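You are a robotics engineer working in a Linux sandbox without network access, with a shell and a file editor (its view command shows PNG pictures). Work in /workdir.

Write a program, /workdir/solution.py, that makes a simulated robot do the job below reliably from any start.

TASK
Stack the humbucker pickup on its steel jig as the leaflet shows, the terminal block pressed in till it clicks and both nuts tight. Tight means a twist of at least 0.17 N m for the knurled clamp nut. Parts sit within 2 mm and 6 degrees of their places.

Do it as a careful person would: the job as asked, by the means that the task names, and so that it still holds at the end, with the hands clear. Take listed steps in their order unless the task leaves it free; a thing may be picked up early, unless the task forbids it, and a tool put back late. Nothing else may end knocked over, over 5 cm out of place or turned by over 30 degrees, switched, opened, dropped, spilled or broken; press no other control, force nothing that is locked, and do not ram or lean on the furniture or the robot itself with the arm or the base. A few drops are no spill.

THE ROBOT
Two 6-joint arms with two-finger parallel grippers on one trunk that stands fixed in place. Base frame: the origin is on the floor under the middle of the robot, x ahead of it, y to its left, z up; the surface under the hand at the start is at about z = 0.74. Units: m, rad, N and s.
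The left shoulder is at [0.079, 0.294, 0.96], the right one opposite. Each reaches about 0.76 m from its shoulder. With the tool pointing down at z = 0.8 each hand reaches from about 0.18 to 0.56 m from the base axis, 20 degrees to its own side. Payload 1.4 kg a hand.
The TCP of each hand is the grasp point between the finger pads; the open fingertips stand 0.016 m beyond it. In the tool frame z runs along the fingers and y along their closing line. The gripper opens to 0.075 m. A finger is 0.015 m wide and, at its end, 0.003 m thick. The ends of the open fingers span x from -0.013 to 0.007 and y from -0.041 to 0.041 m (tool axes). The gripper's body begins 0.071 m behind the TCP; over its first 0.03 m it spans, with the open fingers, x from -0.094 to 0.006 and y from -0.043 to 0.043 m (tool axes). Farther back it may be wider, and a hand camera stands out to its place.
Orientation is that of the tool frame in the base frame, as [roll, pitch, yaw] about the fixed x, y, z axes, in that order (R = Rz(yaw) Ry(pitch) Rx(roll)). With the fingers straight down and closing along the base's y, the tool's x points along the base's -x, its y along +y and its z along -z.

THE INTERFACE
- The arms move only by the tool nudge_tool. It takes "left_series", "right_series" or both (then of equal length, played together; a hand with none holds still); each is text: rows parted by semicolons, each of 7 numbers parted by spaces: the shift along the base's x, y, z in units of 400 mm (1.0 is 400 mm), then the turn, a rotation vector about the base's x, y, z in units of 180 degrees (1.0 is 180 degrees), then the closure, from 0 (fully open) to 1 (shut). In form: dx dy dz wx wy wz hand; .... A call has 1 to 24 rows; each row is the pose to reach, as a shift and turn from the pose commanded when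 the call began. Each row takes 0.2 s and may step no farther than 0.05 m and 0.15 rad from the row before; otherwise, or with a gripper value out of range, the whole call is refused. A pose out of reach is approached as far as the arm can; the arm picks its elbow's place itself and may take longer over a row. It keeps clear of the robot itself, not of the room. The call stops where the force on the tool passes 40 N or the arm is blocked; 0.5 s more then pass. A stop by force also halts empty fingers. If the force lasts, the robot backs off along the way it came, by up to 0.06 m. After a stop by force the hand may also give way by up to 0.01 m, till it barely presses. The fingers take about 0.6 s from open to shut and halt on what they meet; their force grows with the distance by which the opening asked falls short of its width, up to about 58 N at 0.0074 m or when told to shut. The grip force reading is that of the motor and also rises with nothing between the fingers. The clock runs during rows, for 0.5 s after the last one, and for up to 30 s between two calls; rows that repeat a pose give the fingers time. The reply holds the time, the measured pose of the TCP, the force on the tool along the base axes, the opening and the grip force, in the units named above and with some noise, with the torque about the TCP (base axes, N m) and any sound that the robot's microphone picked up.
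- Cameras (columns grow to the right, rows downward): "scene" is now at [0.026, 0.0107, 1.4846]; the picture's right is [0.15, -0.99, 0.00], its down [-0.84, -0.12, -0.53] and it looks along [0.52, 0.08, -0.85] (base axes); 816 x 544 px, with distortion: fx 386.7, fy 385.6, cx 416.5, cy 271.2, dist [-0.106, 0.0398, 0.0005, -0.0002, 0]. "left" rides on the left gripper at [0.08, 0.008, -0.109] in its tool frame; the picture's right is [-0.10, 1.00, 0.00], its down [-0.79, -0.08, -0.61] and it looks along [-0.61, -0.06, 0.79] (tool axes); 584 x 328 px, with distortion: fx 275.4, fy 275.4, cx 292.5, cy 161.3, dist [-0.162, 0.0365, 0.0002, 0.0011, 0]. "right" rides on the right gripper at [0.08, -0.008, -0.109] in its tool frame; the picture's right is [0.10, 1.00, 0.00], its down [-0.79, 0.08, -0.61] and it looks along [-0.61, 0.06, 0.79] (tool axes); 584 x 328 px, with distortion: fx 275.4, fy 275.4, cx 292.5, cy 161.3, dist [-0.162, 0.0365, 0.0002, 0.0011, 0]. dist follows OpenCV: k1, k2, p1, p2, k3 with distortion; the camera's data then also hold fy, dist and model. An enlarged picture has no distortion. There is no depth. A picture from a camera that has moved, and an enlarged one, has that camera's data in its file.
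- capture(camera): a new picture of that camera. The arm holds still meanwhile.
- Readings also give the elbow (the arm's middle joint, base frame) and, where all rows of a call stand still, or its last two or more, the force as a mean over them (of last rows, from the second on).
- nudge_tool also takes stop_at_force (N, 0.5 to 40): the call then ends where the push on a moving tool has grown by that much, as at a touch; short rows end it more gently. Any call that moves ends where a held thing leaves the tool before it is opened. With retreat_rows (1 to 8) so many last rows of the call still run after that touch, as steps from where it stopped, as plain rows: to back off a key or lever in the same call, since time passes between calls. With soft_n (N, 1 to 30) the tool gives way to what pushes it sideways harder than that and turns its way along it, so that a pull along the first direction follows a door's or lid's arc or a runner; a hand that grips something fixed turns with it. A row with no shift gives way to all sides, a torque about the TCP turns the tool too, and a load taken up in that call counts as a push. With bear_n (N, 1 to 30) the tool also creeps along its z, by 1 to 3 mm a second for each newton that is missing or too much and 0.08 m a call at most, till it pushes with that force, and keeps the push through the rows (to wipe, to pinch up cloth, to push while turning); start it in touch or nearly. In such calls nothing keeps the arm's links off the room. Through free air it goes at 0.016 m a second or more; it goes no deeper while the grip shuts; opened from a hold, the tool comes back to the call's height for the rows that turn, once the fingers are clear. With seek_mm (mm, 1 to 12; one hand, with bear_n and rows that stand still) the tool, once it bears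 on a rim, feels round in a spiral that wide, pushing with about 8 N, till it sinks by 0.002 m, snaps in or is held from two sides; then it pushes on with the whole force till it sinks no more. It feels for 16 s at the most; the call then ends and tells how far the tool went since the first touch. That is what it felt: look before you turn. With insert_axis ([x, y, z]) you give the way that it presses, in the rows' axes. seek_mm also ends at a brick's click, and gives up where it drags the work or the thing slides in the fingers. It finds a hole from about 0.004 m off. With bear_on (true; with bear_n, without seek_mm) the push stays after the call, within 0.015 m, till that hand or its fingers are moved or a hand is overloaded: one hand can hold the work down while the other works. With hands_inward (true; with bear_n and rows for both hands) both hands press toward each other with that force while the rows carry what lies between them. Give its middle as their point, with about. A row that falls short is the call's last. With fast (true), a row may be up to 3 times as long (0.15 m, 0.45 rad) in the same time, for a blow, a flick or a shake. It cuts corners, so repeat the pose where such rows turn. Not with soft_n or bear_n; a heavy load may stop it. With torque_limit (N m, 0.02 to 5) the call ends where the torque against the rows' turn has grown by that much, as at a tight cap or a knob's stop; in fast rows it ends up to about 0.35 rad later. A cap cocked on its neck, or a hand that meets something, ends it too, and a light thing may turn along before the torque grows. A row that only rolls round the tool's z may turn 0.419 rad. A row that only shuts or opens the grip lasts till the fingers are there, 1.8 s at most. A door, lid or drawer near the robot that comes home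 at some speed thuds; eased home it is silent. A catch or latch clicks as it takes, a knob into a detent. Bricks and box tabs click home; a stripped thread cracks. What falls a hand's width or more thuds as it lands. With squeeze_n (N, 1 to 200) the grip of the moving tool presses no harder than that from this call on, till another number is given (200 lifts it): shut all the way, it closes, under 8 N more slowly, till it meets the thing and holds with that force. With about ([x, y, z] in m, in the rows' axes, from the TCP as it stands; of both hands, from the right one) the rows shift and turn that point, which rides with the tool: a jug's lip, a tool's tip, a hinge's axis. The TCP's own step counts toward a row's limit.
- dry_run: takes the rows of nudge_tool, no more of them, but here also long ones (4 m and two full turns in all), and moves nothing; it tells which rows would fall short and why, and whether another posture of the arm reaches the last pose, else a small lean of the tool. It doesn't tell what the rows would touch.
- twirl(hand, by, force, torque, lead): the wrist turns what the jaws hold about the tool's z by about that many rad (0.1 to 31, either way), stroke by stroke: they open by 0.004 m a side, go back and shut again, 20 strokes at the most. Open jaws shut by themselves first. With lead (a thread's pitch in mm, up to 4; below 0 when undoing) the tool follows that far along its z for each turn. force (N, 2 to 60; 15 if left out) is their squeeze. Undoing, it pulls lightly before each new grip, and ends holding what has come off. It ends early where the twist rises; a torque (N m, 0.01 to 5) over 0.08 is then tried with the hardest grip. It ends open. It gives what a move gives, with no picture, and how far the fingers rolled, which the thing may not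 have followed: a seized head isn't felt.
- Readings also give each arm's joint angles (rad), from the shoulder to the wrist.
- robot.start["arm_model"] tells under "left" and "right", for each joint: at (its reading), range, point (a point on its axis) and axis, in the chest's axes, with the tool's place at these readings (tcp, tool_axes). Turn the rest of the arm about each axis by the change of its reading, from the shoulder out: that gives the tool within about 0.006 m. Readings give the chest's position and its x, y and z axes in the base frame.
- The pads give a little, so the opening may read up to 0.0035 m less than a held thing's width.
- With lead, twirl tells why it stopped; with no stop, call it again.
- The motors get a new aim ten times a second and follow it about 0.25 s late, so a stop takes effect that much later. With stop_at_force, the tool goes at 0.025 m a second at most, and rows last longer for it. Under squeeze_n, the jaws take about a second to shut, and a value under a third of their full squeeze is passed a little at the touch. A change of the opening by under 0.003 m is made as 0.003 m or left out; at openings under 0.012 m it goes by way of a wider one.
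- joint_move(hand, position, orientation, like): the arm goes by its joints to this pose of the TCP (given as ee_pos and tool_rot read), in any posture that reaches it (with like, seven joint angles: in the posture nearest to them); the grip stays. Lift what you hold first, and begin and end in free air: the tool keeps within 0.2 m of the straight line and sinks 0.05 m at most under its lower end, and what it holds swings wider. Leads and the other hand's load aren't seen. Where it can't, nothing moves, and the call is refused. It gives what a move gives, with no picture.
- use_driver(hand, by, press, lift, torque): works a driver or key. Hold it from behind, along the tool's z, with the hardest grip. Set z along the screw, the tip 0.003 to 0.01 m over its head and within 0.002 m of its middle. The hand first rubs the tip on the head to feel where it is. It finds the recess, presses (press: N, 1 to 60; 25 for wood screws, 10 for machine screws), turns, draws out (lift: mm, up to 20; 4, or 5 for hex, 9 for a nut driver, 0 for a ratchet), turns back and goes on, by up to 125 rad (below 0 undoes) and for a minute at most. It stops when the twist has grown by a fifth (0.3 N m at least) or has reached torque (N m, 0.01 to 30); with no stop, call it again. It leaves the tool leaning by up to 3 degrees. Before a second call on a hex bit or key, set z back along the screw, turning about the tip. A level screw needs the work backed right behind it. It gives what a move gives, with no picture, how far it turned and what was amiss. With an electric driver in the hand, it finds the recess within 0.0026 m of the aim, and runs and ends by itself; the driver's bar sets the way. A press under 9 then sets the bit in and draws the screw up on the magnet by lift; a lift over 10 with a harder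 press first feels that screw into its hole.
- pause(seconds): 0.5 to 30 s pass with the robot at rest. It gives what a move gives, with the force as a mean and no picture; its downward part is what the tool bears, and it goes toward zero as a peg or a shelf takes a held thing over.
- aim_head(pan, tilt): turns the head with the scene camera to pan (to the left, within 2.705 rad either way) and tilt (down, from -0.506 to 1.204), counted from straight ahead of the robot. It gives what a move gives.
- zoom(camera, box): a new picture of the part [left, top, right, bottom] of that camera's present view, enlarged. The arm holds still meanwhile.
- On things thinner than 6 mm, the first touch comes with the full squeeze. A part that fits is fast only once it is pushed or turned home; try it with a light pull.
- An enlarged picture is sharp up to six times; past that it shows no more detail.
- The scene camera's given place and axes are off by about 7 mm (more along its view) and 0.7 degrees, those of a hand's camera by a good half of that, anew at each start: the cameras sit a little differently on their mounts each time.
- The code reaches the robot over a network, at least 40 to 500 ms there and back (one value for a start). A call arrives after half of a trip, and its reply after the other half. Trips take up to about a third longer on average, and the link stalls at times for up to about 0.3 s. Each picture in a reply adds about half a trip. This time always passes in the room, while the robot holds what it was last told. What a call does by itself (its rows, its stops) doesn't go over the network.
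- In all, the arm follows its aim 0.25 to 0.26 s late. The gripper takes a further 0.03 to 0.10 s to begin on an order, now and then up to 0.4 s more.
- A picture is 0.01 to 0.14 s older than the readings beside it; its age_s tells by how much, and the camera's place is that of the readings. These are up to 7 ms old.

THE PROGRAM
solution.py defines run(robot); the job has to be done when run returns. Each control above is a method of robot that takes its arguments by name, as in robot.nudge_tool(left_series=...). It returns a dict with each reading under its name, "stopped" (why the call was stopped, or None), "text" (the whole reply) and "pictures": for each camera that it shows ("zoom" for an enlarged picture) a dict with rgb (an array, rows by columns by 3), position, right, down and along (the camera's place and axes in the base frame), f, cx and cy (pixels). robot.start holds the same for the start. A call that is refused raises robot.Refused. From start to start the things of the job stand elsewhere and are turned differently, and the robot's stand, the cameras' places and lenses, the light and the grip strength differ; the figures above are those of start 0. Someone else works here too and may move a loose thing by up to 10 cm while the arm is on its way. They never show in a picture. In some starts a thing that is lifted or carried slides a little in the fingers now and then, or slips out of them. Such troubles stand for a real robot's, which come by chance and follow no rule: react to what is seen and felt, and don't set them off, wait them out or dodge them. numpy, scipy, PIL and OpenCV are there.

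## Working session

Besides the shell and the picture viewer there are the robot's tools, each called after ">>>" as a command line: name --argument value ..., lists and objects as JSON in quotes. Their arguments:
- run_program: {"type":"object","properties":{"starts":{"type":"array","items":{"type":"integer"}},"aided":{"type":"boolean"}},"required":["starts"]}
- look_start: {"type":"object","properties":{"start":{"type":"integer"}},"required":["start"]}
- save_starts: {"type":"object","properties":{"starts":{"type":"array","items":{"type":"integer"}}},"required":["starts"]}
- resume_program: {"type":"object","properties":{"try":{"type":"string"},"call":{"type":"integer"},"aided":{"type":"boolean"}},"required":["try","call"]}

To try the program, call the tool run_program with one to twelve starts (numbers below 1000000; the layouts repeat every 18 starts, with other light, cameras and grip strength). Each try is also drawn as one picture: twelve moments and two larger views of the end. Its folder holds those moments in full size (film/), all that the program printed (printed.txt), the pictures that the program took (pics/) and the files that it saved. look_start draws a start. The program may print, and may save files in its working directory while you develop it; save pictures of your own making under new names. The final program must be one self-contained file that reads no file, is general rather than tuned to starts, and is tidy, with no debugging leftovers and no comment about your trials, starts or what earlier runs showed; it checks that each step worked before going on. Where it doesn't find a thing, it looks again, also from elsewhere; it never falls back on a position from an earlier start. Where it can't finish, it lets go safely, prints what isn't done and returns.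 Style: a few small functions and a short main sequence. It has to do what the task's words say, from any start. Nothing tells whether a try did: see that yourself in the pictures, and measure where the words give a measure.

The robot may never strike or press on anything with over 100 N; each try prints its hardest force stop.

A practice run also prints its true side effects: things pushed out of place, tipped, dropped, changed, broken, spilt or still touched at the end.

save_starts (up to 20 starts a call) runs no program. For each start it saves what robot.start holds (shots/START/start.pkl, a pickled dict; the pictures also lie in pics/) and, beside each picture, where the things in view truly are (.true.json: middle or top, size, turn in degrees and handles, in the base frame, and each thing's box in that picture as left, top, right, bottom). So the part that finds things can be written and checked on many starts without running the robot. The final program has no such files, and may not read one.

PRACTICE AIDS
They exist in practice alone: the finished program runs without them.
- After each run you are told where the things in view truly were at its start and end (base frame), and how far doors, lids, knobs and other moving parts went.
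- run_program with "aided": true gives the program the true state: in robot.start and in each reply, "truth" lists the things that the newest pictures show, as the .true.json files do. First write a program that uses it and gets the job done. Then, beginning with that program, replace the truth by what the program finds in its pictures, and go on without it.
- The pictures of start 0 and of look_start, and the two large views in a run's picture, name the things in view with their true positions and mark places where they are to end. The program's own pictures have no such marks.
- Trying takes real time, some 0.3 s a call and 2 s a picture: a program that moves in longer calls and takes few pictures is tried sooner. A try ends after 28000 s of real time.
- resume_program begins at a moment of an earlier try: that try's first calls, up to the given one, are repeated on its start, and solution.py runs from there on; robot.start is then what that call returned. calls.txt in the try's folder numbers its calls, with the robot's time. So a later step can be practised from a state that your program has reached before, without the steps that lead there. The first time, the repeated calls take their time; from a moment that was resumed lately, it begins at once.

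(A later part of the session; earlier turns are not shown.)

```bash
cd /workdir/dev; cat p4_arm.py
```

```text
# ---------------------------------------------------------------- the arms

UPPER, FORE, WRIST, TOOL, ELBOW_SET = 264.0, 252.3, 74.1, np.array([44.5, 0, 166.0]), 0.24
LOW = np.array([-2.0, -1.53, ELBOW_SET, -1.535, -1.535, -2.06])
HIGH = np.array([2.0, 2.05, 3.05, 1.535, 1.535, 2.06])
INWARD = 1.12                        # swung farther inward, the elbow meets the trunk
STIFFNESS = np.array([80, 80, 80, 10, 10, 10])      # of the joints, in N m for each rad
OPEN, SAFE = 75.0, 820.0


def joints(base, T):
    """Joint angles for tool poses (any leading axes), and how far they stay from their limits."""
    R = T[..., :3, :3]
    wrist = T[..., :3, 3] - R @ TOOL - base
    swing = np.arctan2(wrist[..., 1], wrist[..., 0])
    c, s = np.cos(swing)[..., None], np.sin(swing)[..., None]
    out, across = c * R[..., 0, :] + s * R[..., 1, :], c * R[..., 1, :] - s * R[..., 0, :]
    pitch = np.arctan2(out[..., 2], R[..., 2, 2]) % (2 * np.pi)
    r, z = norm(wrist[..., :2]) - 20 - WRIST * np.sin(pitch), wrist[..., 2] - WRIST * np.cos(pitch)
    stretch = (r * r + z * z - UPPER ** 2 - FORE ** 2) / (2 * UPPER * FORE)
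    bend = np.arccos(stretch.clip(-1, 1))
    shoulder = np.arctan2(r, z) - np.arctan2(FORE * np.sin(bend), UPPER + FORE * np.cos(bend))
    q = np.stack([swing, shoulder, bend + ELBOW_SET, pitch - shoulder - bend - ELBOW_SET,
                  -np.arcsin(across[..., 2].clip(-1, 1)), np.arctan2(across[..., 0], across[..., 1])], -1)
    margin = np.minimum(np.minimum(q - LOW, HIGH - q).min(-1), INWARD + np.sign(base[1]) * swing)
    return q, margin - (stretch - 1).clip(0)


def tool_pose(base, q):
    T = pose(base, q[0] * Z) @ pose(20 * X, q[1] * Y) @ pose(UPPER * Z, (q[2] - ELBOW_SET) * Y)
    return T @ pose(FORE * Z, (q[3] + ELBOW_SET) * Y) @ pose(WRIST * Z, q[4] * X) @ pose(turn=q[5] * Z) @ pose(TOOL)


def rates(base, q):
    """How the tool's pose changes with each joint, a row for each."""
    return np.array([offset(tool_pose(base, q), tool_pose(base, q + d)) for d in np.eye(6) * 1e-3]) * 1e3


def offset(a, b):
    """The shift and the turn, in the base's axes, that lead from one pose to another."""
    return np.r_[b[:3, 3] - a[:3, 3], turn_of(b @ inv(a))]


def shifted(T, by):
    by = np.r_[by, np.zeros(6 - len(by))]
    return pose(by[:3]) @ about(T[:3, 3], by[3:]) @ T


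class Camera:
    def __init__(self, robot, name):
        self.robot, self.name, self.white, picture = robot, name, 215, robot.start["pictures"][name]
        self.size = np.array(picture["rgb"].shape[1::-1])
        self.lens = np.array([[picture["f"], 0, picture["cx"]], [0, picture.get("fy", picture["f"]), picture["cy"]], [0, 0, 1]])
        self.dist = np.array(picture.get("dist", np.zeros(5)), float)

    def zoom(self, T, points):
        """A picture, as much enlarged as still shows these points, of the camera at pose T."""
        seen = apply(inv(T), points)
        seen[:, 2] = np.maximum(seen[:, 2], norm(seen[:, :2]) / 1.6)
        pixels = cv2.projectPoints(seen, np.zeros(3), np.zeros(3), self.lens, self.dist)[0][:, 0].clip(0, self.size)
        half = self.size / 2 * np.clip((np.ptp(pixels, axis=0) / self.size).max(), 1 / 6, 1)
        middle = np.clip((pixels.min(0) + pixels.max(0)) / 2, half, self.size - half)
        box = np.r_[middle - half, middle + half].round().astype(int).tolist()
        return View(self.robot.zoom(camera=self.name, box=box)["pictures"]["zoom"], T, self.white)


def eased(length):
    """Shares of a way that is so many full rows long, slow at both ends."""
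    n = int(np.ceil(1.6 * length)) + 1
    return (1 - np.cos(np.pi * np.arange(1, n + 1) / n)) / 2


def rows_for(step, mm=45):
    return max(norm(step[:3]) / mm, norm(step[3:]) / 0.135)


def glide(a, b, mm=45):
    step = offset(a, b)
    return [shifted(a, step * share) for share in eased(rows_for(step, mm))]


class Arm:
    """An arm with its hand and camera. Its poses are true ones: the readings, set right by what the camera has seen."""

    def __init__(self, robot, side):
        self.robot, self.side, self.camera = robot, side, Camera(robot, side)
        points = 1000 * (np.array(robot.start["arm_model"][side]["point"]) + robot.start["chest position"])
        self.base = np.r_[points[0, :2], points[1, 2]]
        self.heard = ""
        self.note(robot.start)
        self.mount = inv(self.read) @ camera_pose(robot.start["pictures"][side])
        self.aim, self.asked = self.read, OPEN
        self.error, self.sag = np.zeros(6), np.zeros(6)     # from the reading to the truth, from the aim to the reading
        self.errors, self.held, self.width, self.parked = [], None, 0, False

    def note(self, reply):
        self.reply = reply
        self.heard += str(reply.get("heard", ""))
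        self.read = pose(1000 * np.array(reply[self.side + "_ee_pos"]))
        self.read[:3, :3] = Rotation.from_euler("xyz", reply[self.side + "_tool_rot"]).as_matrix()
        self.opening = 1000 * reply[self.side + "_gripper_width"]

    @property
    def tool(self):
        return shifted(self.read, self.error)

    def margin(self, T):
        return joints(self.base + self.error[:3], T)[1]

    def aim_for(self, T):
        return shifted(T, -self.error - self.sag)

    def play(self, aims, **options):
        """Sends the hand through these aims; tells whether it got to the end."""
        steps = [(a, offset(a, b)) for a, b in zip([self.aim, *aims], aims)]
        aims = [shifted(a, step * share) for a, step in steps for share in np.linspace(0, 1, 2 + int(rows_for(step) / 1.05))[1:]]
        for first in range(0, len(aims), 24):
            rows = [[*offset(self.aim, aim) / np.repeat([400, np.pi], 3), 1 - self.asked / OPEN] for aim in aims[first:first + 24]]
            series = ";".join(" ".join(f"{value:.6f}" for value in row) for row in rows)
            self.note(self.robot.nudge_tool(**{self.side + "_series": series}, **options))
            if self.reply["stopped"]:
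                self.aim = shifted(self.read, -self.sag)
                return False
            self.aim = aims[first:first + 24][-1]
        return True

    def shaken(self, aim, rows=10, size=0.012):
        """Aims that shake the joints out of their friction, less and less, round this aim."""
        q = joints(self.base, aim)[0]
        back = inv(tool_pose(self.base, q)) @ aim
        return [tool_pose(self.base, q + (-1) ** i * a * np.array([0.5, 1.7, -1.3, 1.1, -0.9, 1])) @ back
                for i, a in enumerate(np.r_[np.linspace(size, size / 4, rows - 1), 0])]

    def go(self, T, before=(), mm=30):
        """Goes straight to a pose, after the aims before, and comes to rest there free of friction."""
        aim = self.aim_for(T)
        if self.play([*before, *glide(before[-1] if before else self.aim, aim, mm), *self.shaken(aim)]):
            self.sag += 0.5 * (offset(self.aim, self.read) - self.sag)

    def pressing(self, T, force):
        """The aim that bends the soft joints so that the tool, held up at pose T, presses straight down with this force."""
        aim = self.aim_for(T)
        q = joints(self.base, aim)[0]
        bent = (q - force * rates(self.base, q)[:, 2] / 1000 / STIFFNESS).clip(LOW, HIGH)
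        return tool_pose(self.base, bent) @ inv(tool_pose(self.base, q)) @ aim

    def grip(self, opening, **options):
        self.asked = float(np.clip(opening, 0, OPEN))
        self.play([self.aim], **options)

    def own(self):
        """The fingers and what they hold, as bodies."""
        return fingers(self.tool, self.opening) + ([self.held.at(self.tool @ self.held.T)] if self.held else [])

    def above(self, T):
        """The pose over T at which the hand and its load pass over everything."""
        points = np.vstack([Ground.hand[:, :3]] + ([apply(self.held.T, self.held.shape.corners)] if self.held else []))
        return pose(max(0, SAFE - apply(T, points)[:, 2].min()) * Z) @ T

    def causes(self, T):
        """The joint angles at a pose, and how offsets of the joints and of the table would show there."""
        q = joints(self.base, T)[0]
        return q, np.hstack([0.03 * rates(self.base, q).T, np.diag([8, 8, 8, 0.01, 0.01, 0.01])])

    def likely_error(self, T):
        """The error to be expected at a pose, from those seen so far, the near and late ones counting most."""
        q, here = self.causes(T)
        rows, seen = [np.eye(12)], [np.zeros(12)]
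        for age, (at, there, error) in enumerate(self.errors[::-1]):
            noise = np.repeat([0.7, 0.005], 3) * (1 + norm(q - at) / 0.2 + age / 10)
            rows.append(there / noise[:, None])
            seen.append(error / noise)
        return here @ np.linalg.lstsq(np.vstack(rows), np.concatenate(seen), rcond=None)[0]

    def travel(self, T):
        """Goes up, across by the joints, and down to a pose."""
        up = self.aim_for(self.above(self.tool))
        self.error = self.likely_error(T)
        a, b = joints(self.base, np.array([up, self.aim_for(self.above(T))]))[0]
        way = [tool_pose(self.base, a + (b - a) * share) for share in np.linspace(0, 1, 11)]
        length = 10 * max(rows_for(offset(p, q), 42) for p, q in zip(way, way[1:]))
        across = [self.above(tool_pose(self.base, a + (b - a) * share)) for share in eased(length)]
        self.go(T, glide(self.aim, up, 30) + across)
        self.parked = False

    def park(self):
        if not self.parked:
            side = np.sign(self.base[1])
            self.travel(pose([170, 500 * side, 1000], side * Z) @ pose(turn=np.pi * Y))
            self.parked = True

    def calibrate(self):
        """Finds the camera's true place on the hand from how it sees the fingers."""
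        looks = []
        for opening in (OPEN, 35):
            self.grip(opening)
            view = self.camera.zoom(self.mount, [[6, side * (opening / 2 + 12), z] for side in TWO for z in (26, -20)])
            looks.append((view, fingers(np.eye(4), self.opening)))

        def fitted(motion):
            shares = 0
            for (view, bodies), spread in zip([looks[0], *looks], (3, 3, 0.15)):
                step, share = fit([view], [b.at(motion @ b.T) for b in bodies], [], np.eye(4), [spread] * 3 + [0.002] * 3, 0, (9, 5, 3))
                motion, shares = step @ motion, shares + share
            return shares, motion

        starts = [pose(self.mount[:3, :3] @ [right, down, 0]) for right in (-6, -3, 0, 3, 6) for down in (-7.5, -5, -2.5, 0, 2.5, 5, 7.5)]
        self.mount = inv(max(map(fitted, starts), key=lambda found: found[0])[1]) @ self.mount

    def view(self, points):
        return self.camera.zoom(self.tool @ self.mount, points)

    def correct(self, view, motion):
        """Takes in that the scene showed itself moved in this view."""
        self.error = offset(self.read, inv(motion) @ self.tool)
        view.T = self.tool @ self.mount

    def look(self, points, scene):
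        """A picture round these points, with the hand's true pose found from the known bodies in it."""
        view, tool, own = self.view(points), self.tool, self.own()
        motion, view.share = fit([view], scene, own, tool, [3] * 3 + [0.015] * 3, 5)
        for roll in (0, -2, 2, -4, 4, -6, 6)[:7 if view.share < 0.55 or not self.errors else 1]:
            start = about(tool[:3, 3], roll * DEG * view.T[:3, 2])
            for search in (22, 3):
                step, share = fit([view], [b.at(start @ b.T) for b in scene], own, tool, [6] * 3 + [0.05] * 3, search, (9, 6, 4, 3))
                start = step @ start
            if share > view.share + 0.03:
                motion, view.share = start, share
        if view.share > 0.35:
            self.correct(view, motion)
            self.errors.append((*self.causes(self.tool), self.error))
        return view
```

```bash
cd /workdir/dev; cat p5_plan.py
```

```text
# ---------------------------------------------------------------- choosing grips

PAD = 10 * Z                        # the point between the pads that goes to a part's grip point
ROOMS = np.array([1, 3, 6, 10, 16])  # by how much the height maps are widened
RELAY = 5                           # the cost of putting a part by and taking it anew
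HALF_TURN = [np.eye(4), pose(turn=np.pi * Z)]
ROUND = [pose(turn=a * DEG * Z) for a in range(0, 360, 10)]


def both_ways_up(turns, height):
    return turns + [T @ about(height / 2 * Z, np.pi * X) for T in turns]


def grips(width, axis, points, step=5):
    """Tool poses all round a closing axis, in the part's frame, each with its width and its cost."""
    across = np.cross(axis, [1, 1, 1]) * [abs(axis[1]), abs(axis[2]), abs(axis[0])]
    across = unit(across)
    return [(pose(point, a * DEG * axis) @ frame((0, 0, 0), np.cross(way * axis, across), way * axis, across) @ pose(-PAD),
             width, cost) for *point, cost in points for way in TWO for a in np.arange(0, 360, step)]


class Handling:
    """For a kind: its grips, the turns that leave it the same, the ways it may be put by, how much higher it may be taken,
    how far it may drop into its place, and how high over that place it meets what guides it."""

    def __init__(self, grips, equal, rests, rise, drop, rim):
        self.grips, self.widths, self.costs = (np.array(column) for column in zip(*grips))
        self.equal, self.rests, self.rise, self.drop, self.rim = np.array(equal), turned(rests, 45), rise, drop, rim


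def turned(ways, step):
    return [pose(turn=yaw * DEG * Z) @ pose(turn=np.array(lie) * DEG) for lie, span in ways for yaw in range(0, span, step)]


ALONG = (-30, -15, 0, 15, 30)
HANDLING = {
    "plate": Handling(grips(58, Y, [(x, 0, 3.5, 0) for x in (-25, 25)]), HALF_TURN[:1], [(FLAT, 360)], 1.5, 8, 36),
    "block": Handling(grips(18, X, [(0, 0, 9, 0)]) + grips(10, Y, [(0, 0, 10, 0.5)]), HALF_TURN, [(SIDE, 360)], 7.5, 1, 4.8),
    "coil": Handling(grips(24, Y, [(x, 0, 16, abs(x) / 15) for x in ALONG]) + grips(16, Z, [(0, 6, 8, 0)]),
                     both_ways_up(HALF_TURN, 16), [(FLAT, 180)], 2, 10.7, 13),
    "pole": Handling(grips(9.4, Y, [(0, 0, 17, 0)]), both_ways_up(ROUND, 23), [(FLAT, 1), (SIDE, 180)], 7.5, 10, 16),
    "cover": Handling(grips(58, Y, [(x, 0, 12, abs(x) / 15) for x in ALONG]), HALF_TURN, [(FLAT, 180)], 4, 5, 33),
    "sleeve": Handling(grips(14, Y, [(0, 0, 14, 0)]), both_ways_up(ROUND, 20), [(FLAT, 1), (SIDE, 180)], 5.5, 10, 30),
    "nut": Handling(grips(24.8, Y, [(0, 0, 9, 0)], 2.5), ROUND, [(FLAT, 1)], 3, 0, 10),
}


def hand_points():
    """Points on the outside of the hand: place, side, whether the finger's opening moves it, and the room it needs."""
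    rows = []
    for z in (16.5, 12, 7, *range(0, -53, -7), -53):
        far, thick = -9.5 - 1.24 * (16 - z), np.interp(z, [-66, -10, 16], [28, 7.2, 2.8])
        across = [(0, 0), (0, 1), (thick, 1)] + [(thick / 2, 1)] * (z < -20)
        rows += [(x, side * y, z, side, opens, z < 0) for side in TWO for x in (far, 6) for y, opens in across]
    rows += [(x, y, z, 0, 0, 2) for x, z in ((-94, -58), (-94, -75), (6, -71)) for y in np.linspace(-45, 45, 7)]
    rows += [(x, y, -71, 0, 0, 2) for x in (-70, -45, -20) for y in (-45, 45)]
    rows += [(x, y, z, 0, 0, 2) for x, z in ((72, -99), (92, -108), (104, -126), (20, -166)) for y in (-22, -7, 7, 22)]
    rows += [(-100, y, z, 0, 0, 3) for y in (-45, -15, 15, 45) for z in (-100, -166)]
    return np.array(rows, float)


class Ground:
    """Height maps of the table with these bodies on it, in steps of 1 mm."""
    corner, hand = np.array([100, -600]), hand_points()

    def __init__(self, bodies):
        heights = np.full((1400, 800), TABLE, np.float32)
        for body in bodies:
            for corners, planes in zip(body.shape.solids, body.shape.planes):
                corners, planes = (apply(body.T, corners)[:, :2] - self.corner).round().astype(np.int32), planes @ inv(body.T)
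                low = (corners := corners.clip(0, [799, 1399]).astype(np.int32)).min(0)
                patch = cv2.fillConvexPoly(np.zeros(np.ptp(corners, axis=0)[::-1] + 1, np.uint8), cv2.convexHull(corners - low), 1)
                x, y = (np.argwhere(patch)[:, ::-1] + low).T
                roofs = planes[planes[:, 2] > 0.5]
                tops = -(np.column_stack([x, y]) + self.corner) @ (roofs[:, :2] / roofs[:, 2:3]).T - roofs[:, 3] / roofs[:, 2]
                heights[y, x] = np.maximum(heights[y, x], tops.min(1))
            for corners, _ in body.shape.rims if body.kind == "tray" else ():
                cv2.fillConvexPoly(heights, (apply(body.T, corners)[:, :2] - self.corner).round().astype(np.int32), MAT)
        self.maps = np.stack([cv2.dilate(heights, cv2.getStructuringElement(cv2.MORPH_ELLIPSE, (2 * r + 1,) * 2)) for r in ROOMS])

    def height(self, points, room=0):
        x, y = np.moveaxis((points[..., :2] - self.corner + 0.5).astype(int), -1, 0)
        return self.maps[room, y.clip(0, 1399), x.clip(0, 799)]

    def rise(self, T, width, gap, more=0):
        """How far the hand at these poses has to rise to be clear, its fingers a gap away from the part."""
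        side, opens, room = self.hand[:, 3], self.hand[:, 4], self.hand[:, 5].astype(int)
        out = side * (np.asarray(width)[..., None] / 2 + opens * gap)
        points = self.hand[:, :3] @ T[..., :3, :3].swapaxes(-1, -2) + T[..., None, :3, 3] + out[..., None] * T[..., None, :3, 1]
        return (self.height(points, room + more) + ROOMS[room] - points[..., 2]).max(-1)


for name, way in HANDLING.items():      # a grip costs more the more of the part reaches out of the camera's view
    way.costs = way.costs + [(apply(inv(grip), SHAPES[name].corners) @ [1, 0, 0.16] - 58).max().clip(0) / 8 for grip in way.grips]


def tool_costs(arm, ground, T, width, may_rise, spare=0.04):
    """How awkward it is for an arm to come down to each of these tool poses; infinite where it can't."""
    cost = np.full(T.shape[:-2], np.inf)
    ok = T[..., 2, 2] < -0.4
    margin = np.minimum(arm.margin(T[ok]), arm.margin(pose(30 * Z) @ T[ok]))
    ok[ok], margin = margin > spare, margin[margin > spare]
    T, width = T[ok], np.broadcast_to(width, ok.shape)[ok]
    rise = ground.rise(T, width, 3).clip(0)
    cramped = (ground.rise(T, width, 6, 1) - rise).clip(0, 12)
    tilt = np.hypot(np.arctan2(-T[:, 2, 0], -T[:, 2, 2]) - 5 * DEG, 2 * np.arcsin(T[:, 2, 1]))
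    cost[ok] = np.where(rise <= may_rise, (tilt / 0.45) ** 2 + 0.15 / margin + 0.2 * rise + 0.2 * cramped, np.inf)
    return cost


def grip_costs(arms, ground, kind, T, may_rise, skew=0):
    """For each arm and grip, the cost of holding a part at pose T, and the tool's pose. A skewed grip turns the part as it shuts."""
    handling = HANDLING[kind]
    tools = (T @ handling.equal)[:, None] @ handling.grips
    pads = (tools @ pose(PAD))[..., :3, 3]
    tools = pose(turn=skew * Z) @ tools
    tools[..., :3, 3] += pads - apply(pose(turn=skew * Z), pads)
    widths = skewed(handling.widths, skew)
    costs = np.array([tool_costs(arm, ground, tools, widths, may_rise) for arm in arms]) + np.where(widths < OPEN - 5, 0, np.inf)
    return costs.min(1) + handling.costs / 2, tools[costs.argmin(1), np.arange(len(widths))]


def skewed(width, skew):
    return width / np.cos(skew) + 20 * np.tan(abs(skew))


def rests(board, ground, kind, turns, most=4):
    """Clear poses on the table in front of the board, a few for each turn."""
    spots = [apply(board.T, (along, -out, TABLE - MAT)) for along in range(-330, 331, 55) for out in (175, 215)]
    spots.sort(key=lambda spot: abs(spot[1] - board.T[1, 3] / 2))
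    poses = []
    for body in (Body(kind, turn) for turn in turns):
        points = apply(body.T, body.shape.points[::4]) - body.middle
        clear = [spot for spot in spots if ground.height(spot + points, -1).max() < TABLE + 1]
        poses += [pose(spot - [*body.middle[:2], body.corners[:, 2].min()]) @ body.T for spot in clear[:2 * most:2] + clear[3:2 * most:4]]
    return poses


def on_its_side(part):
    return part.kind == "coil" and abs(part.T[2, 2]) < 0.6


def plan(arms, world, part, goal):
    """The cheapest way of a part to its goal: cost, part, and the first move's arm, tool pose, grip, skew and rest (None: the goal)."""
    ground, handling = Ground(without(world, part)), HANDLING[part.kind]
    take = grip_costs(arms, ground, part.kind, part.T, handling.rise)
    give = grip_costs(arms, ground, part.kind, goal, handling.drop)[0]
    busy = np.array([[0.7 * arm.parked] for arm in arms])
    moves = [(take[0] + give + busy, take[1], 0, None)]
    if moves[0][0].min() > 2 * RELAY:
        poses = rests(world[0], ground, part.kind, turned([(TIPPED, 360)], 45) if on_its_side(part) else handling.rests)
        holds = np.array([grip_costs(arms, ground, part.kind, T, 1 if T[2, 2] > 0.9 else handling.rise)[0] for T in poses]).reshape(len(poses), *give.shape)
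        onward = np.zeros(len(poses)) if on_its_side(part) else (holds + give).min((1, 2), initial=np.inf)
        onward = np.minimum(onward, [((hold + holds).min((1, 2)) + onward).min() + RELAY for hold in holds])
        for skew in np.array([0, -20, 20, -35, 35, -50, 50]) * DEG:
            costs, tools = grip_costs(arms, ground, part.kind, part.T, handling.rise, skew)
            moves += [(costs + hold + rest + RELAY + 14 * abs(skew), tools, skew, T) for hold, rest, T in zip(holds, onward, poses)]
    costs, tools, skew, rest = min(moves, key=lambda move: move[0].min())
    arm, grip = np.unravel_index(costs.argmin(), costs.shape)
    return costs.min(), part, arms[arm], tools[arm, grip], grip, skew, rest
```

```bash
cd /workdir/dev; cat p6_find.py
```

```text
# ---------------------------------------------------------------- finding the things

FIXED = {"tray": (212.8, -76.9, 0), "holder": (-120.1, 75.6, 0), "riser": (-220, -84, 0)}     # on the board, in its axes
MAT_COLOUR = np.array([0.415, 0.61, 0.535])
GRAIN, WAYS = 0.45, 8                # mm a pixel of the view from above, and how many directions of edges are told apart

# For each kind: its colours, and how it may lie, each way with the range of turns that look different.
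LOOKS = {
    "jig": (["grey", "glare"], [(FLAT, 180)]),
    "plate": (["red"], [(FLAT, 360)]),
    "cover": (["teal"], [(FLAT, 180)]),
    "coil": (["grey", "copper", "glare"], [(FLAT, 180), (SIDE, 180), ((20, 0, 0), 360), ((42, 0, 0), 360), ((0, 10, 0), 360)]),
    "block": (["yellow"], [(SIDE, 360), (END, 360), (FLAT, 180), ((180, 0, 0), 180)]),
    "nut": (["dark"], [(FLAT, 1)]),
    "sleeve": (["grey"], [(FLAT, 1), (SIDE, 180)]),
    "pole": (["grey", "brass", "glare"], [(FLAT, 1), (SIDE, 180), ((25, 0, 0), 360)]),
}


def colours_of(view):
    r, g, b = np.moveaxis(cv2.blur(view.rgb, (3, 3)) / np.float32(view.white), -1, 0) + 0.03
    grey = (r > 0.8 * g) & (r < 1.17 * g) & (b > 0.78 * g) & (b < 1.35 * g)
    return {"grey": grey, "dark": grey & (g < 0.55), "glare": (r > 1.05) & (g > 0.9), "red": (r > 1.55 * g) & (b > 0.7 * g),
            "teal": (g > 1.9 * r) & (b > 0.95 * g), "yellow": (b < 0.55 * g) & (r < 1.35 * g) & (r > 0.95 * g),
            "copper": (r > 1.3 * g) & (b < 0.7 * g), "brass": (b < 0.55 * g) & (r > 0.8 * g)}


def green(rgb):
    r, g, b = np.moveaxis(cv2.GaussianBlur(rgb, (0, 0), 1.5).astype(np.float32), -1, 0)
    return (g > 1.2 * r) & (g < 1.9 * r) & (g > 1.07 * b) & (g < 1.7 * b) & (g > 30)


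def white_of(rgb):
    """How white would show, going by the mat."""
    return np.median(rgb[green(rgb)], axis=0) / MAT_COLOUR


def tint(view, body, others, colours=None):
    """The share of a body, as far as it is in sight, that shows in its colours."""
    points = body.shape.points[::2]
    points = apply(body.T, points + 2 * unit(body.shape.middle - points))
    pixels = view.project(points[in_sight(view, points, others)])
    columns, rows = pixels[view.shows(pixels)].astype(int).T
    masks = colours_of(view)
    return np.any([masks[colour][rows, columns] for colour in colours or LOOKS[body.kind][0]], axis=0).sum() / max(len(rows), 1)


def square(width):
    return np.ones((width, width), np.uint8)


def largest(mask, opening):
    """The hull of the largest patch of a mask, without what is thinner than the opening."""
    solid = np.zeros(mask.shape, np.uint8)
    cv2.drawContours(solid, cv2.findContours(mask.astype(np.uint8), cv2.RETR_EXTERNAL, cv2.CHAIN_APPROX_SIMPLE)[0], -1, 1, -1)
    patches = cv2.findContours(cv2.morphologyEx(solid, cv2.MORPH_OPEN, square(opening)), cv2.RETR_EXTERNAL, cv2.CHAIN_APPROX_SIMPLE)[0]
    return cv2.convexHull(max(patches, key=cv2.contourArea))[:, 0] if patches else []


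def way_of(normals):
    return (np.arctan2(normals[:, 1], normals[:, 0]) * WAYS / np.pi).round().astype(int) % WAYS


def leans(body):
    return abs(body.T[2, :3]).max() < np.cos(1.5 * DEG)


class Overview(View):
    """Pictures from one eye, joined into one that looks straight down, with the edges that nothing explains yet."""

    def __init__(self, views, middle, size=(540, 900)):
        eye, shape = views[0].eye, (np.array(size) / GRAIN).astype(int)
        self.T, self.f = frame(eye, -Y, -X, -Z), (eye[2] - MAT) / GRAIN
        self.centre = shape[::-1] / 2 + (middle - eye)[1::-1] / GRAIN
        corners = np.float32([[0, 0], [0, 1], [1, 0], [1, 1]] * shape[::-1])
        total, weights = np.zeros((*shape, 3), np.float32), np.full((*shape, 1), 1e-6, np.float32)
        for view in views:
            warp = cv2.getPerspectiveTransform(view.project(self.on_level(corners, MAT)).astype(np.float32), corners)
            inside = np.minimum(*np.meshgrid(*(np.minimum(np.arange(n), np.arange(n)[::-1]) for n in view.size)))
            rgb, weight = (cv2.warpPerspective(image.astype(np.float32), warp, tuple(shape[::-1])) for image in (view.rgb, inside))
            both = (weight > 2) & (weights[..., 0] > 2)
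            gain = np.median((total / weights)[both] / (rgb[both] + 1e-3), axis=0) if both.any() else 1
            total += gain * rgb * weight[..., None]
            weights += weight[..., None]
        rgb = np.where(weights > 0.5, total / weights, total.sum((0, 1)) / weights.sum())
        super().__init__({"rgb": (215 * rgb / white_of(rgb)).clip(0, 255).astype(np.uint8), "f": self.f,
                          "cx": self.centre[0], "cy": self.centre[1]}, self.T)
        gx, gy = self.gx[::2, ::2], self.gy[::2, ::2]
        across = [norm(gx * np.cos(a) + gy * np.sin(a)) for a in (np.arange(WAYS, dtype=np.float32) * np.pi / WAYS)]
        self.edges = np.array([self.belief((across[i] - 0.8 * across[i - WAYS // 2]).clip(0)) for i in range(WAYS)])
        self.bare = cv2.erode((weights[..., 0] > 0.5).astype(np.uint8), square(9))
        self.free = np.repeat(self.bare[None, ::2, ::2], WAYS, 0)
        self.colours = colours_of(self)

    def cover(self, body, solids=slice(None), ring=False):
        """The pixels that some of a body's solids cover, or those in a ring round them, as an index."""
        pixels = (self.project(body.corners)[:, None] + [[-5], [5]]).reshape(-1, 2).clip(0, self.size - 1).astype(int)
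        low, label = pixels.min(0), np.zeros(np.ptp(pixels, axis=0)[::-1] + 1, np.uint8)
        parts = [apply(body.T, corners) for corners in body.shape.solids]
        for i in np.argsort([-norm(part.mean(0) - self.eye) for part in parts]):
            hull = cv2.convexHull((self.project(parts[i]) - low).round().astype(np.int32))
            cv2.fillConvexPoly(label, hull, int(i in range(len(parts))[solids]))
        rows, columns = np.nonzero(cv2.dilate(label, square(7)) - label if ring else label)
        return rows + low[1], columns + low[0]

    def explain(self, body, others):
        """Takes a body's edges off the maps, and all of it where nothing could lie on it."""
        _, pixels, normals = outline(self, [body], others, 5000)
        taken = np.zeros_like(self.bare)
        taken[self.cover(body, {"board": slice(0), "tray": slice(0), "riser": slice(0), "jig": slice(1, None)}.get(body.kind, slice(None)))] = 1
        for corners, _ in body.shape.rims:
            cv2.fillConvexPoly(taken, self.project(apply(body.T, corners)).astype(np.int32), 1)
        self.bare &= 1 - cv2.dilate(taken, square(3))
        for way, free in enumerate(self.free):
            line = np.zeros_like(free)
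            line[tuple((pixels[(way_of(normals) - way + 1) % WAYS < 3] / 2).round().astype(int).T[::-1])] = 1
            free &= (1 - cv2.dilate(line, square(3))) & self.bare[::2, ::2]

    def guesses(self, kind, most):
        """Rough poses at which the free edges and the colours look most like a thing of this kind."""
        shape, (colours, ways) = SHAPES[kind], LOOKS[kind]
        slack = int(np.clip(shape.radius / 18, 1, 4))
        edges = np.array([cv2.dilate(e, square(2 * slack + 1)) for e in self.edges * self.free])
        width = int(min(np.ptp(shape.corners, axis=0)[:2]) / GRAIN / 2)
        seeds = cv2.blur(np.float32(np.any([self.colours[c][::2, ::2] for c in colours], 0) * self.bare[::2, ::2]), (width, width)) > 0.45
        seeds &= cv2.blur(edges.mean(0), (int(shape.radius / GRAIN),) * 2) > 0.05
        step = slack + (slack > 1)
        seeds = np.argwhere(seeds[::step, ::step]) * step
        tiles, found = (seeds // 80) @ [100, 1], []
        for here in (seeds[tiles == tile] for tile in np.unique(tiles)):
            origin = 2 * here.mean(0)[::-1]
            for lie, yaw in ((lie, yaw) for lie, span in ways for yaw in np.arange(0, span * DEG, min(0.27, 2 * slack / shape.radius))):
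                turn = pose(turn=yaw * Z) @ pose(turn=np.array(lie) * DEG)
                _, pixels, normals = outline(self, [self.placed(kind, turn, origin)], most=60)
                at = (here[:, None] + ((pixels - origin)[:, ::-1] / 2).round().astype(int)).clip(0, np.array(edges.shape[1:]) - 1)
                score = edges[way_of(normals), at[..., 0], at[..., 1]].sum(1) / max(len(pixels), 20)
                while score.max() > 0.35:
                    found.append((score.max(), lie, turn, here[score.argmax()]))
                    score *= norm(here - found[-1][-1]) > 0.6 * shape.radius
        chosen = []
        for _, lie, turn, at in sorted(found, key=lambda guess: -guess[0]):
            same = [norm(at - there) < 0.6 * shape.radius for other, _, there in chosen if other == lie]
            if len(same) < most and sum(same) < (1 if len(ways) < 4 else 2):
                chosen.append((lie, turn, at))
        return [self.placed(kind, turn, 2 * at[::-1]) for _, turn, at in chosen]

    def placed(self, kind, turn, pixel):
        """A body on the level of the mat, turned so, with the middle of its top at this pixel."""
        body = Body(kind, turn)
        return body.at(pose(self.on_level(pixel, MAT + np.ptp(body.corners[:, 2])) - body.top) @ turn)

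    def score(self, body, others):
        """How well the picture bears a body out, from 0 to 1."""
        _, pixels, normals = outline(self, [body], others)
        shown = body
        if body.kind == "pole":     # its sides mirror what it stands on
            shown = Body("top", np.eye(4), Shape([body.corners[body.corners[:, 2] > body.top[2] - 4]], step=99))
        cover = self.cover(shown)
        if len(pixels) < 30 or not len(cover[0]):
            return 0
        columns, rows = (pixels / 2).round().astype(int).T
        edges = np.minimum(support(self, pixels, normals, 0.022), 0.7 + self.free[way_of(normals), rows, columns]).mean()
        inside, outside = (np.any([self.colours[colour][at] for colour in LOOKS[body.kind][0]], axis=0).mean()
                           for at in (cover, self.cover(body, ring=True)))
        return edges * min(1, inside / 0.75) * max(0.6, 1 - outside) * min(1, 0.3 + self.bare[cover].mean()) - 0.06 * leans(body)

    def colour(self, body):
        if body.kind == "pole":
            return "brass" if self.colours["brass"][self.cover(body)].mean() > 0.2 else "steel"
        if body.kind == "coil":
            red, _, blue = np.median(self.rgb[self.cover(body, slice(2))], axis=0)
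            body.val = (red - blue) / 100   #D
            return "cream" if red - blue > 12 and red > 70 or red > 170 else "black"
        return ""


def settle(body, eye, ground):
    """Slides a body along its line of sight till it rests on the ground."""
    ray = (eye - body.middle) / (eye - body.middle)[2]
    low = body.T[2, 3] if body.kind == "jig" else body.corners[:, 2].min()
    level = MAT if body.kind == "jig" or not leans(body) and ground.height(body.middle + (MAT - low) * ray) > MAT - 0.5 else TABLE
    lifts = level - low + np.arange(0, 0.1 if body.kind == "jig" else 40, 0.25)
    points = apply(body.T, body.shape.points[::3])
    tried = points + unit(body.middle - points) * [2.5, 2.5, 0] + lifts[:, None, None] * ray
    sunk = (ground.height(tried) - tried[..., 2]).max(1)
    first = np.argmax(sunk < 0.7)
    return body.at(pose((lifts[first] + (first > 0) * sunk[first].clip(0)) * ray) @ body.T)


def refine(view, body, others, ground, shift=3.0):
    """The body as it meets the view while resting on the ground: level and, where the ground is uneven, leaning."""
    body, fits = settle(body, view.eye, ground), []
    uneven = np.ptp(ground.height(np.vstack([body.corners, body.middle]), 1)) > 3
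    for lean in [1e-3] * (not leans(body)) + [0.2] * int(uneven):
        for search in (0, body.shape.radius / 5, 0)[:2 + (lean > 0.1)]:
            motion, _ = fit([view], [body], others, pose(body.middle), [shift, shift, 0.05, lean, lean, 0.15], search * (lean > 0.1), (7, 4, 3))
            body = settle(body.at(motion @ body.T), view.eye, ground)
        fits.append(body)
    return fits


def near(bodies, body, reach=40):
    return [other for other in without(bodies, body)
            if other.shape.distance(apply(inv(other.T), body.middle)) < body.shape.radius + reach]


def without(world, *bodies):
    return [body for body in world if body not in bodies]


def find_board(view):
    """The board with what is built on it; the view's pose is set right by it."""
    patch = largest(green(view.rgb), 5)
    if not len(patch):
        return []
    corners = view.on_level(cv2.boxPoints(cv2.minAreaRect(patch)), MAT)
    along = unit(max(corners[1] - corners[0], corners[2] - corners[1], key=norm))
    along *= -np.sign(along[1])
    T = frame(corners.mean(0), along, np.cross(Z, along), Z)
    bodies = [Body("board", T)] + [Body(kind, T @ pose(at)) for kind, at in FIXED.items()]
    mat = cv2.fillConvexPoly(np.zeros_like(view.rgb), patch, (255, 255, 255))
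    mask = View({"rgb": mat, "f": view.f, "cx": view.centre[0], "cy": view.centre[1]}, view.T)
    given, spread = view.T, [8, 8, 8, 0.015, 0.015, 0.015]
    view.T = inv(fit([mask], [Body("mat", T)], [], T, spread, 0, (20, 10, 5, 3))[0]) @ view.T
    motion, share = fit([view], bodies[:3], [], T, spread, 0, (4, 3, 3))
    found = inv(motion) @ view.T
    back = offset(found, given)
    back = pose(back[:3] * [1, 1, 0]) @ about(found[:3, 3], back[5] * Z)
    view.T = back @ found
    return [body.at(back @ body.T) for body in bodies if share > 0.3]


def find_leaflet(view, board):
    """A wall where the leaflet stands, behind the board."""
    mask = (view.colours["grey"] & ~view.colours["dark"]).astype(np.uint8)
    mask[view.cover(board)] = mask[int(view.project(board.middle)[1]):] = 0
    mask = cv2.morphologyEx(mask, cv2.MORPH_CLOSE, square(7))
    mask[:12] = cv2.morphologyEx(mask[:12].max(0, keepdims=True), cv2.MORPH_CLOSE, np.ones((1, 300), np.uint8))
    patch = largest(mask, 95)
    if not len(patch):
        return []
    foot = view.on_level(patch, TABLE)
    return [Body("leaflet", np.eye(4), Shape([np.vstack([foot, foot + [25, 0, 120]])], step=20))]


def find(view, world, kind, count):
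    """Adds to the world the things of a kind that the view shows best, as many as are asked for at most."""
    ground, found = Ground(world), []
    bodies = [body for guess in view.guesses(kind, 2 + 2 * count) for body in refine(view, guess, near(world, guess), ground)]
    scores = [1.0] * len(bodies)
    while bodies and len(found) < count:
        scores = [view.score(body, near(world, body)) if not found or near([found[-1]], body, 5) or body is found[-1] else score
                  for body, score in zip(bodies, scores)]
        best = bodies[np.argmax(scores)]
        best.score = max(scores); best.second = sorted([s for s, b in zip(scores, bodies) if norm(b.middle - best.middle) > 6] + [0])[-1]
        if max(scores) < 0.22:
            break
        best.colour = view.colour(best)
        view.explain(best, near(world, best))
        world.append(best)
        found.append(best)
    return found
```

```bash
cd /workdir/dev; cat p7_hand.py
```

```text
# ---------------------------------------------------------------- taking, putting down and fitting parts

def around(point, reach):
    return point + reach * np.array([[i, j, 0] for i in TWO for j in TWO])


def upward(T):
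    """The way up that stays between the fingers, for each mm of height."""
    way = Z - T[2, 1] * T[:3, 1]
    return way / way[2]


def wide_look(arm, point, scene, reach=75):
    """A picture round a point that shows enough of the scene to tell where the hand is."""
    distances = sorted(body.shape.distance(apply(inv(body.T), point)) for body in scene if body.kind != "board")
    view = arm.look(around(point, max(reach, distances[2] + 45)), scene)
    if view.share < 0.3:
        shot(view, scene + arm.own(), "lost")   #D
        raise Trouble("the hand's camera doesn't show what it should")
    return view


def refit(view, bodies, others, shift=2.0, search=3):
    """Moves bodies as one over their support till they meet the picture; tells how well they do."""
    first = bodies[0]
    lift, lean = (0.5, 0.02) if abs(first.T[2, :3]).max() < 0.9999 else (0.05, 2e-4)
    motion, share = fit([view], bodies, others, pose(first.middle), [shift, shift, lift, lean, lean, shift / first.shape.radius], search)
    for body in bodies:
        body.T = motion @ body.T
    return share


def sight(view, point):
    """A frame at a point, its z along the line of sight."""
    along = unit(point - view.eye)
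    right = unit(np.cross(view.T[:3, 1], along))
    return frame(point, right, np.cross(along, right), along)


def widest_gap(ground, T, width):
    rise = ground.rise(T, width, 3).clip(0)
    return max(gap for gap in (3, 5, 7) if ground.rise(T, width, gap) <= rise + 0.5)


def touch_down(arm, ground, T, width, gap):
    """Lets the fingertips down on the ground, which tells their height better than a picture does."""
    arm.play(arm.shaken(arm.pressing(T, 3), 6))
    sunk, ray = ground.rise(arm.tool, width, gap) - 1.5, apply(arm.tool, PAD) - (arm.tool @ arm.mount)[:3, 3]
    say(f" touched {sunk:.1f}")   #D
    if abs(sunk) < 5.5:
        arm.error = arm.error + np.r_[ray * sunk / ray[2], 0, 0, 0]
    arm.play([arm.aim_for(arm.tool)])


def pick(arm, world, part, T, grip, skew):
    """Takes a part with the tool at about pose T, after a good look at it."""
    handling, others = HANDLING[part.kind], without(world, part)
    ground, width, on_part = Ground(others), skewed(handling.widths[grip], skew), inv(part.T) @ T
    up, rise, gap = upward(T), ground.rise(T, width, 3) - 1, widest_gap(ground, T, width)
    hover = max(part.top[2] + 18 - apply(T, PAD)[2], rise + 15)
    arm.asked = min(OPEN, width + 2 * gap)
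    arm.travel(pose(hover * up) @ T)
    view = wide_look(arm, part.middle, others, part.shape.radius + 45)
    room = np.clip(min(body.shape.distance(apply(inv(body.T), part.middle)) for body in others) - 10, 0, 14)
    tried = {search: part.at(part.T) for search in (4, 6 + room)}
    part.T = tried[max(tried, key=lambda search: refit(view, [tried[search]], others + arm.own(), 3, search))].T
    for attempt in range(6):
        was = part.T   #D
        share = refit(view, [part], others + arm.own(), 1, 2 * bool(attempt))
        goal = pose(max(rise, 0) * up) @ part.T @ on_part
        miss = offset(goal, arm.tool)
        shot(view, world + arm.own(), "pick"); say(f" pick {getattr(view, 'share', 0):.2f} {share:.2f} tint {tint(view, part, others + arm.own()):.2f} {part.kind == 'pole' and round(tint(view, part, others + arm.own(), ['brass']), 2) or ''} part {f6(offset(was, part.T))} err {f6(arm.error)} miss {f6(miss)}")   #D
        if share < 0.3:
            raise Trouble("it is not where it was")
        if attempt and abs(miss[:3] @ goal[:3, 1]) < gap - 1 and norm(miss[:3] - miss[:3] @ goal[:3, 1] * goal[:3, 1]) < 1.5 + attempt / 2:
            break
        high = miss[2] > 4
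        arm.go(goal, glide(arm.aim, arm.aim_for(pose(hover * up) @ goal), 15) if high else [], 8)
        if high and rise > -2:
            touch_down(arm, ground, goal, width, gap)
        view = arm.view(around(part.middle, part.shape.radius + 25))
    else:
        raise Trouble("the fingers don't get round it")
    pad, across = apply(inv(arm.tool) @ part.T @ on_part, PAD), pose(turn=-skew * Z)[:3, :3] @ goal[:3, 1] @ arm.tool[:3, :3]
    squared = pose(-pad[1] * Y) @ about(pad, Rotation.align_vectors([Y], [across])[0].as_rotvec())
    held, arm.width = part.at(squared @ inv(arm.tool) @ part.T), handling.widths[grip]
    arm.grip(0, squeeze_n=200)
    say(f" closed {arm.opening:.1f} of {arm.width} force {arm.reply[arm.side + '_grasp_force']} moved {f6(offset(goal, arm.tool))}")   #D
    check_grip(arm)
    arm.held = held
    arm.play(glide(arm.aim, pose(hover * up) @ arm.aim, 10))
    check_grip(arm)


def check_grip(arm):
    if not -4.5 < arm.opening - arm.width < 2:
        raise Trouble("it is not in the grip as it should be")


def check_hold(arm, view, others):
    """Measures how the part sits between the fingers, where it may have slid down or swung."""
    check_grip(arm)
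    *hand, held = arm.own()
    pad, across = apply(arm.tool, PAD), arm.tool[:3, 1]
    up = unit(upward(arm.tool))
    pivot, best = frame(pad, np.cross(across, up), across, up), (0, np.eye(4))
    for swing, down, spread in [(0, 0, 1)] + [(swing * DEG, down, 3) for down in (0, 5) for swing in (0, -12, 12, -25, 25)]:
        start = pose(-down * up) @ about(pad, swing * across)
        motion, share = fit([view], [held.at(start @ held.T)], hand + others, pivot, [0.3, 0.3, spread, 0.005, 0.03 * spread, 0.005], 1 + spread)
        if share > best[0] + 0.05:
            best = share, motion @ start
        if best[0] > 0.6:
            break
    say(f"  hold {best[0]:.2f} {f6(offset(pivot, best[1] @ pivot))} tries {swing / DEG, down, spread}")   #D
    if best[0] < 0.25:
        shot(view, others + arm.own(), "badhold")   #D
        raise Trouble("it doesn't sit in the grip as it should")
    arm.held.T = inv(arm.tool) @ best[1] @ held.T


def close_look(arm, point, others):
    """Sets right, across the line of sight, where the hand is and how it holds the part."""
    check_grip(arm)
    depth = 0.3 if arm.held.shape.radius > 30 else 0.01
    view = arm.view(around(point, arm.held.shape.radius + 16))
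    motion, share = fit([view], others, arm.own(), sight(view, point), [0.7, 0.7, depth] + [depth / 100] * 3, 1.5)
    arm.correct(view, motion)
    *hand, held = arm.own()
    step, held_share = fit([view], [held], hand + others, sight(view, held.middle), [0.7, 0.7, depth, 0.005, 0.005, 0.02], 1.5)
    say(f"  close {share:.2f} {f1(turn_of(motion) / DEG)} hold {held_share:.2f} {f6(offset(held.T, step @ held.T))} err {f6(arm.error)}")   #D
    if held_share < 0.45:
        check_hold(arm, view, others)
    else:
        arm.held.T = inv(arm.tool) @ step @ held.T
    shot(view, others + arm.own(), "close")   #D
    return view


def turn_to_suit(arm, ground, goal):
    """Takes the held part as the one among its equal turns that is handiest to bring to the goal."""
    handling = HANDLING[arm.held.kind]
    costs = tool_costs(arm, ground, goal @ handling.equal @ inv(arm.held.T), arm.width, handling.drop + 6, 0)
    if np.isinf(costs.min()):
        raise Trouble("it can't be put there in this grip")
    arm.held.T = arm.held.T @ inv(handling.equal[costs.argmin()])


def let_go(arm, ground):
    """Opens the fingers as far as there is room and draws them off."""
    width = max(arm.width, arm.opening)
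    arm.grip(width + 2 * widest_gap(ground, arm.tool, width))
    arm.held = None
    arm.play(glide(arm.aim, arm.aim_for(pose(28 * upward(arm.tool)) @ arm.tool), 8))


def put_by(arm, others, rest, checked=True):
    """Puts the held part down at a rest; returns the pose that it got."""
    ground = Ground(others)
    turn_to_suit(arm, ground, rest)
    arm.travel(pose(20 * Z) @ rest @ inv(arm.held.T))
    if checked:
        view = wide_look(arm, rest[:3, 3], others)
        check_hold(arm, view, others)
        shot(view, others + arm.own(), "rest")   #D
    T = rest @ inv(arm.held.T)
    T = pose((ground.rise(T, arm.width, 3) - 2).clip(0) * Z) @ T
    arm.go(pose(2 * Z) @ T, mm=8)
    arm.play(arm.shaken(arm.pressing(T, 1.5), 6, 0.008))
    miss = offset(rest, arm.tool @ arm.held.T)
    say(f" rest err {f6(arm.error)} miss {f6(miss)}")   #D
    let_go(arm, ground)
    return pose(miss[:3] * [1, 1, 0]) @ rest


def stirred(arm, T, force, size):
    """Aims that press down at pose T while they spiral out to this size, and come back."""
    aim, middle = arm.pressing(T, force), apply(T @ arm.held.T, arm.held.shape.middle)
    twist = 0.004 if arm.held.shape.radius > 30 else 0
    return [pose(r * np.array([np.cos(1.05 * i + size), np.sin(1.05 * i + size), 0])) @ about(middle, r * twist * np.sin(1.7 * i) * Z) @ aim
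            for i, r in enumerate(np.r_[np.linspace(size - 1.5, size, 12), size / 2, 0])]


def engage(arm, others, stack, guide, at):
    """Brings the held part onto the posts, pins or hole that guide it."""
    handling, bias = HANDLING[arm.held.kind], np.zeros(3)

    def rim(height=0):
        return pose(bias) @ guide.T @ pose(at + (handling.rim + height) * Z)

    def miss():
        return offset(rim(), arm.tool @ arm.held.T)

    turn_to_suit(arm, Ground(others), rim(-handling.rim))
    arm.travel(rim(16) @ inv(arm.held.T))
    view = wide_look(arm, rim(-handling.rim)[:3, 3], others, 100)
    was = guide.T   #D
    share = refit(view, stack, without(others, *stack) + arm.own())
    if share < 0.45:
        say(f" wide {view.share:.2f} {share:.2f}"); shot(view, others + arm.own(), "nojig")   #D
        raise Trouble("the jig is not where it was")
    check_hold(arm, view, others)
    shot(view, others + arm.own(), "wide"); say(f" wide {view.share:.2f} {share:.2f} stack {f6(offset(was, guide.T))} err {f6(arm.error)} miss {f6(miss())}")   #D
    for attempt in range(6):
        for _ in range(3):
            arm.go(rim(5) @ inv(arm.held.T), mm=8)
            close_look(arm, rim()[:3, 3], others)
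            say(f" hover miss {f6(miss())}")   #D
            if norm(miss()[:2]) < 1.5 + attempt and norm(miss()[3:]) < 1.2 * DEG:
                break
        T = rim() @ inv(arm.held.T)
        down = [arm.pressing(pose(z * Z) @ T, 2 - 0.4 * z) for z in np.linspace(4, 0, 4)]
        for size in (3, 4.5, 6)[:2 + (attempt > 0)]:
            arm.play(down + stirred(arm, T, 3.5, size))
            down = []
            say(f" stir {size} miss {f6(miss())}")   #D
            if miss()[2] < -2.5:
                return
        view = close_look(arm, rim()[:3, 3], others)
        say(f" touch miss {f6(miss())}")   #D
        if miss()[2] < -2.5:
            return
        ray = unit(view.eye - rim()[:3, 3])
        bias += ray * (ray[2] * miss()[2] / (ray[2] ** 2 + 0.25) + (-1) ** attempt * attempt * (1 - ray[2] ** 2))
    raise Trouble("it doesn't go in")


def lower(arm, ground, goal):
    """Slides the held part down its guide, as far as the fingers can follow, and stirs it where it catches."""
    def height():
        return (arm.tool @ arm.held.T - goal)[2, 3]

    T = pose((arm.tool @ arm.held.T - goal)[:3, 3] * [1, 1, 0]) @ goal @ inv(arm.held.T)
    low, size = (ground.rise(T, arm.width, 3) - 1).clip(0), 2
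    while height() > low + 1.5 and size < 7:
        before = height()
        depth = min(before - low + 5, 12)
        arm.play(stirred(arm, pose((before - depth + 5) * goal[:3, 2]) @ T, 2.2, size))
        size = size + 1.5 if height() > before - 1.5 else 2
        say(f" lower to {low:.1f} miss {f6(offset(goal, arm.tool @ arm.held.T))}")   #D
    arm.play(arm.shaken(arm.pressing(pose(height() * goal[:3, 2]) @ T, 0.7), 6))


def height_of(arm, part, others, stack):
    """How far a part stands above its place; its pose there is set right."""
    view = wide_look(arm, part.middle, others + [part], 100)
    refit(view, stack + [part], without(others, *stack) + arm.own(), 1, 1)
    view = arm.view(around(part.middle, part.shape.radius + 25))
    arm.correct(view, fit([view], others, arm.own() + [part], sight(view, part.middle), [0.7, 0.7, 0.01] + [1e-4] * 3, 1)[0])
    fits = [(fit([view], [part.at(pose(z * Z) @ part.T)], others + arm.own(), pose(part.middle), [0.03, 0.03, 1.5, 0.01, 0.01, 0.005], 0), z)
            for z in (0, 2, 4, 6, 8.5, 11)]
    (motion, share), z = max(fits, key=lambda found: found[0][1] - 0.005 * found[1])
    seen = motion @ pose(z * Z) @ part.T
    shot(view, others + [part.at(seen)] + arm.own(), "placed"); say(f" placed {share:.2f} tint {tint(view, part.at(seen), others + arm.own()):.2f} off {f6(offset(part.T, seen))}", 1)   #D
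    if share < 0.4 or tint(view, part.at(seen), others + arm.own()) < 0.25:
        raise Trouble("it is not to be seen in its place")
    height = seen[2, 3] - part.T[2, 3]
    if height < 2 and part.shape.radius > 30:
        refit(view, [part], others + arm.own(), 0.3, 0)
    return height


def press_home(arm, ground, goal):
    """Pushes the held block down, harder and harder, till it clicks."""
    def clicked():
        return "snap" in arm.heard or "click" in arm.heard

    T, force = arm.tool, 3
    while not clicked() and force < 33 and norm(offset(T, arm.tool)[:3]) < 8:
        force += 4
        if not arm.play([arm.pressing(T, force - short) for short in (3, 2, 1, 0, 0)]):
            break
        say(f" press {force} miss {f6(offset(goal, arm.tool @ arm.held.T))} F {arm.reply[arm.side + '_contact_force']}")   #D
    arm.play(glide(arm.aim, arm.pressing(arm.tool, 1), 20))
    if not clicked():
        raise Trouble("it doesn't click")
```

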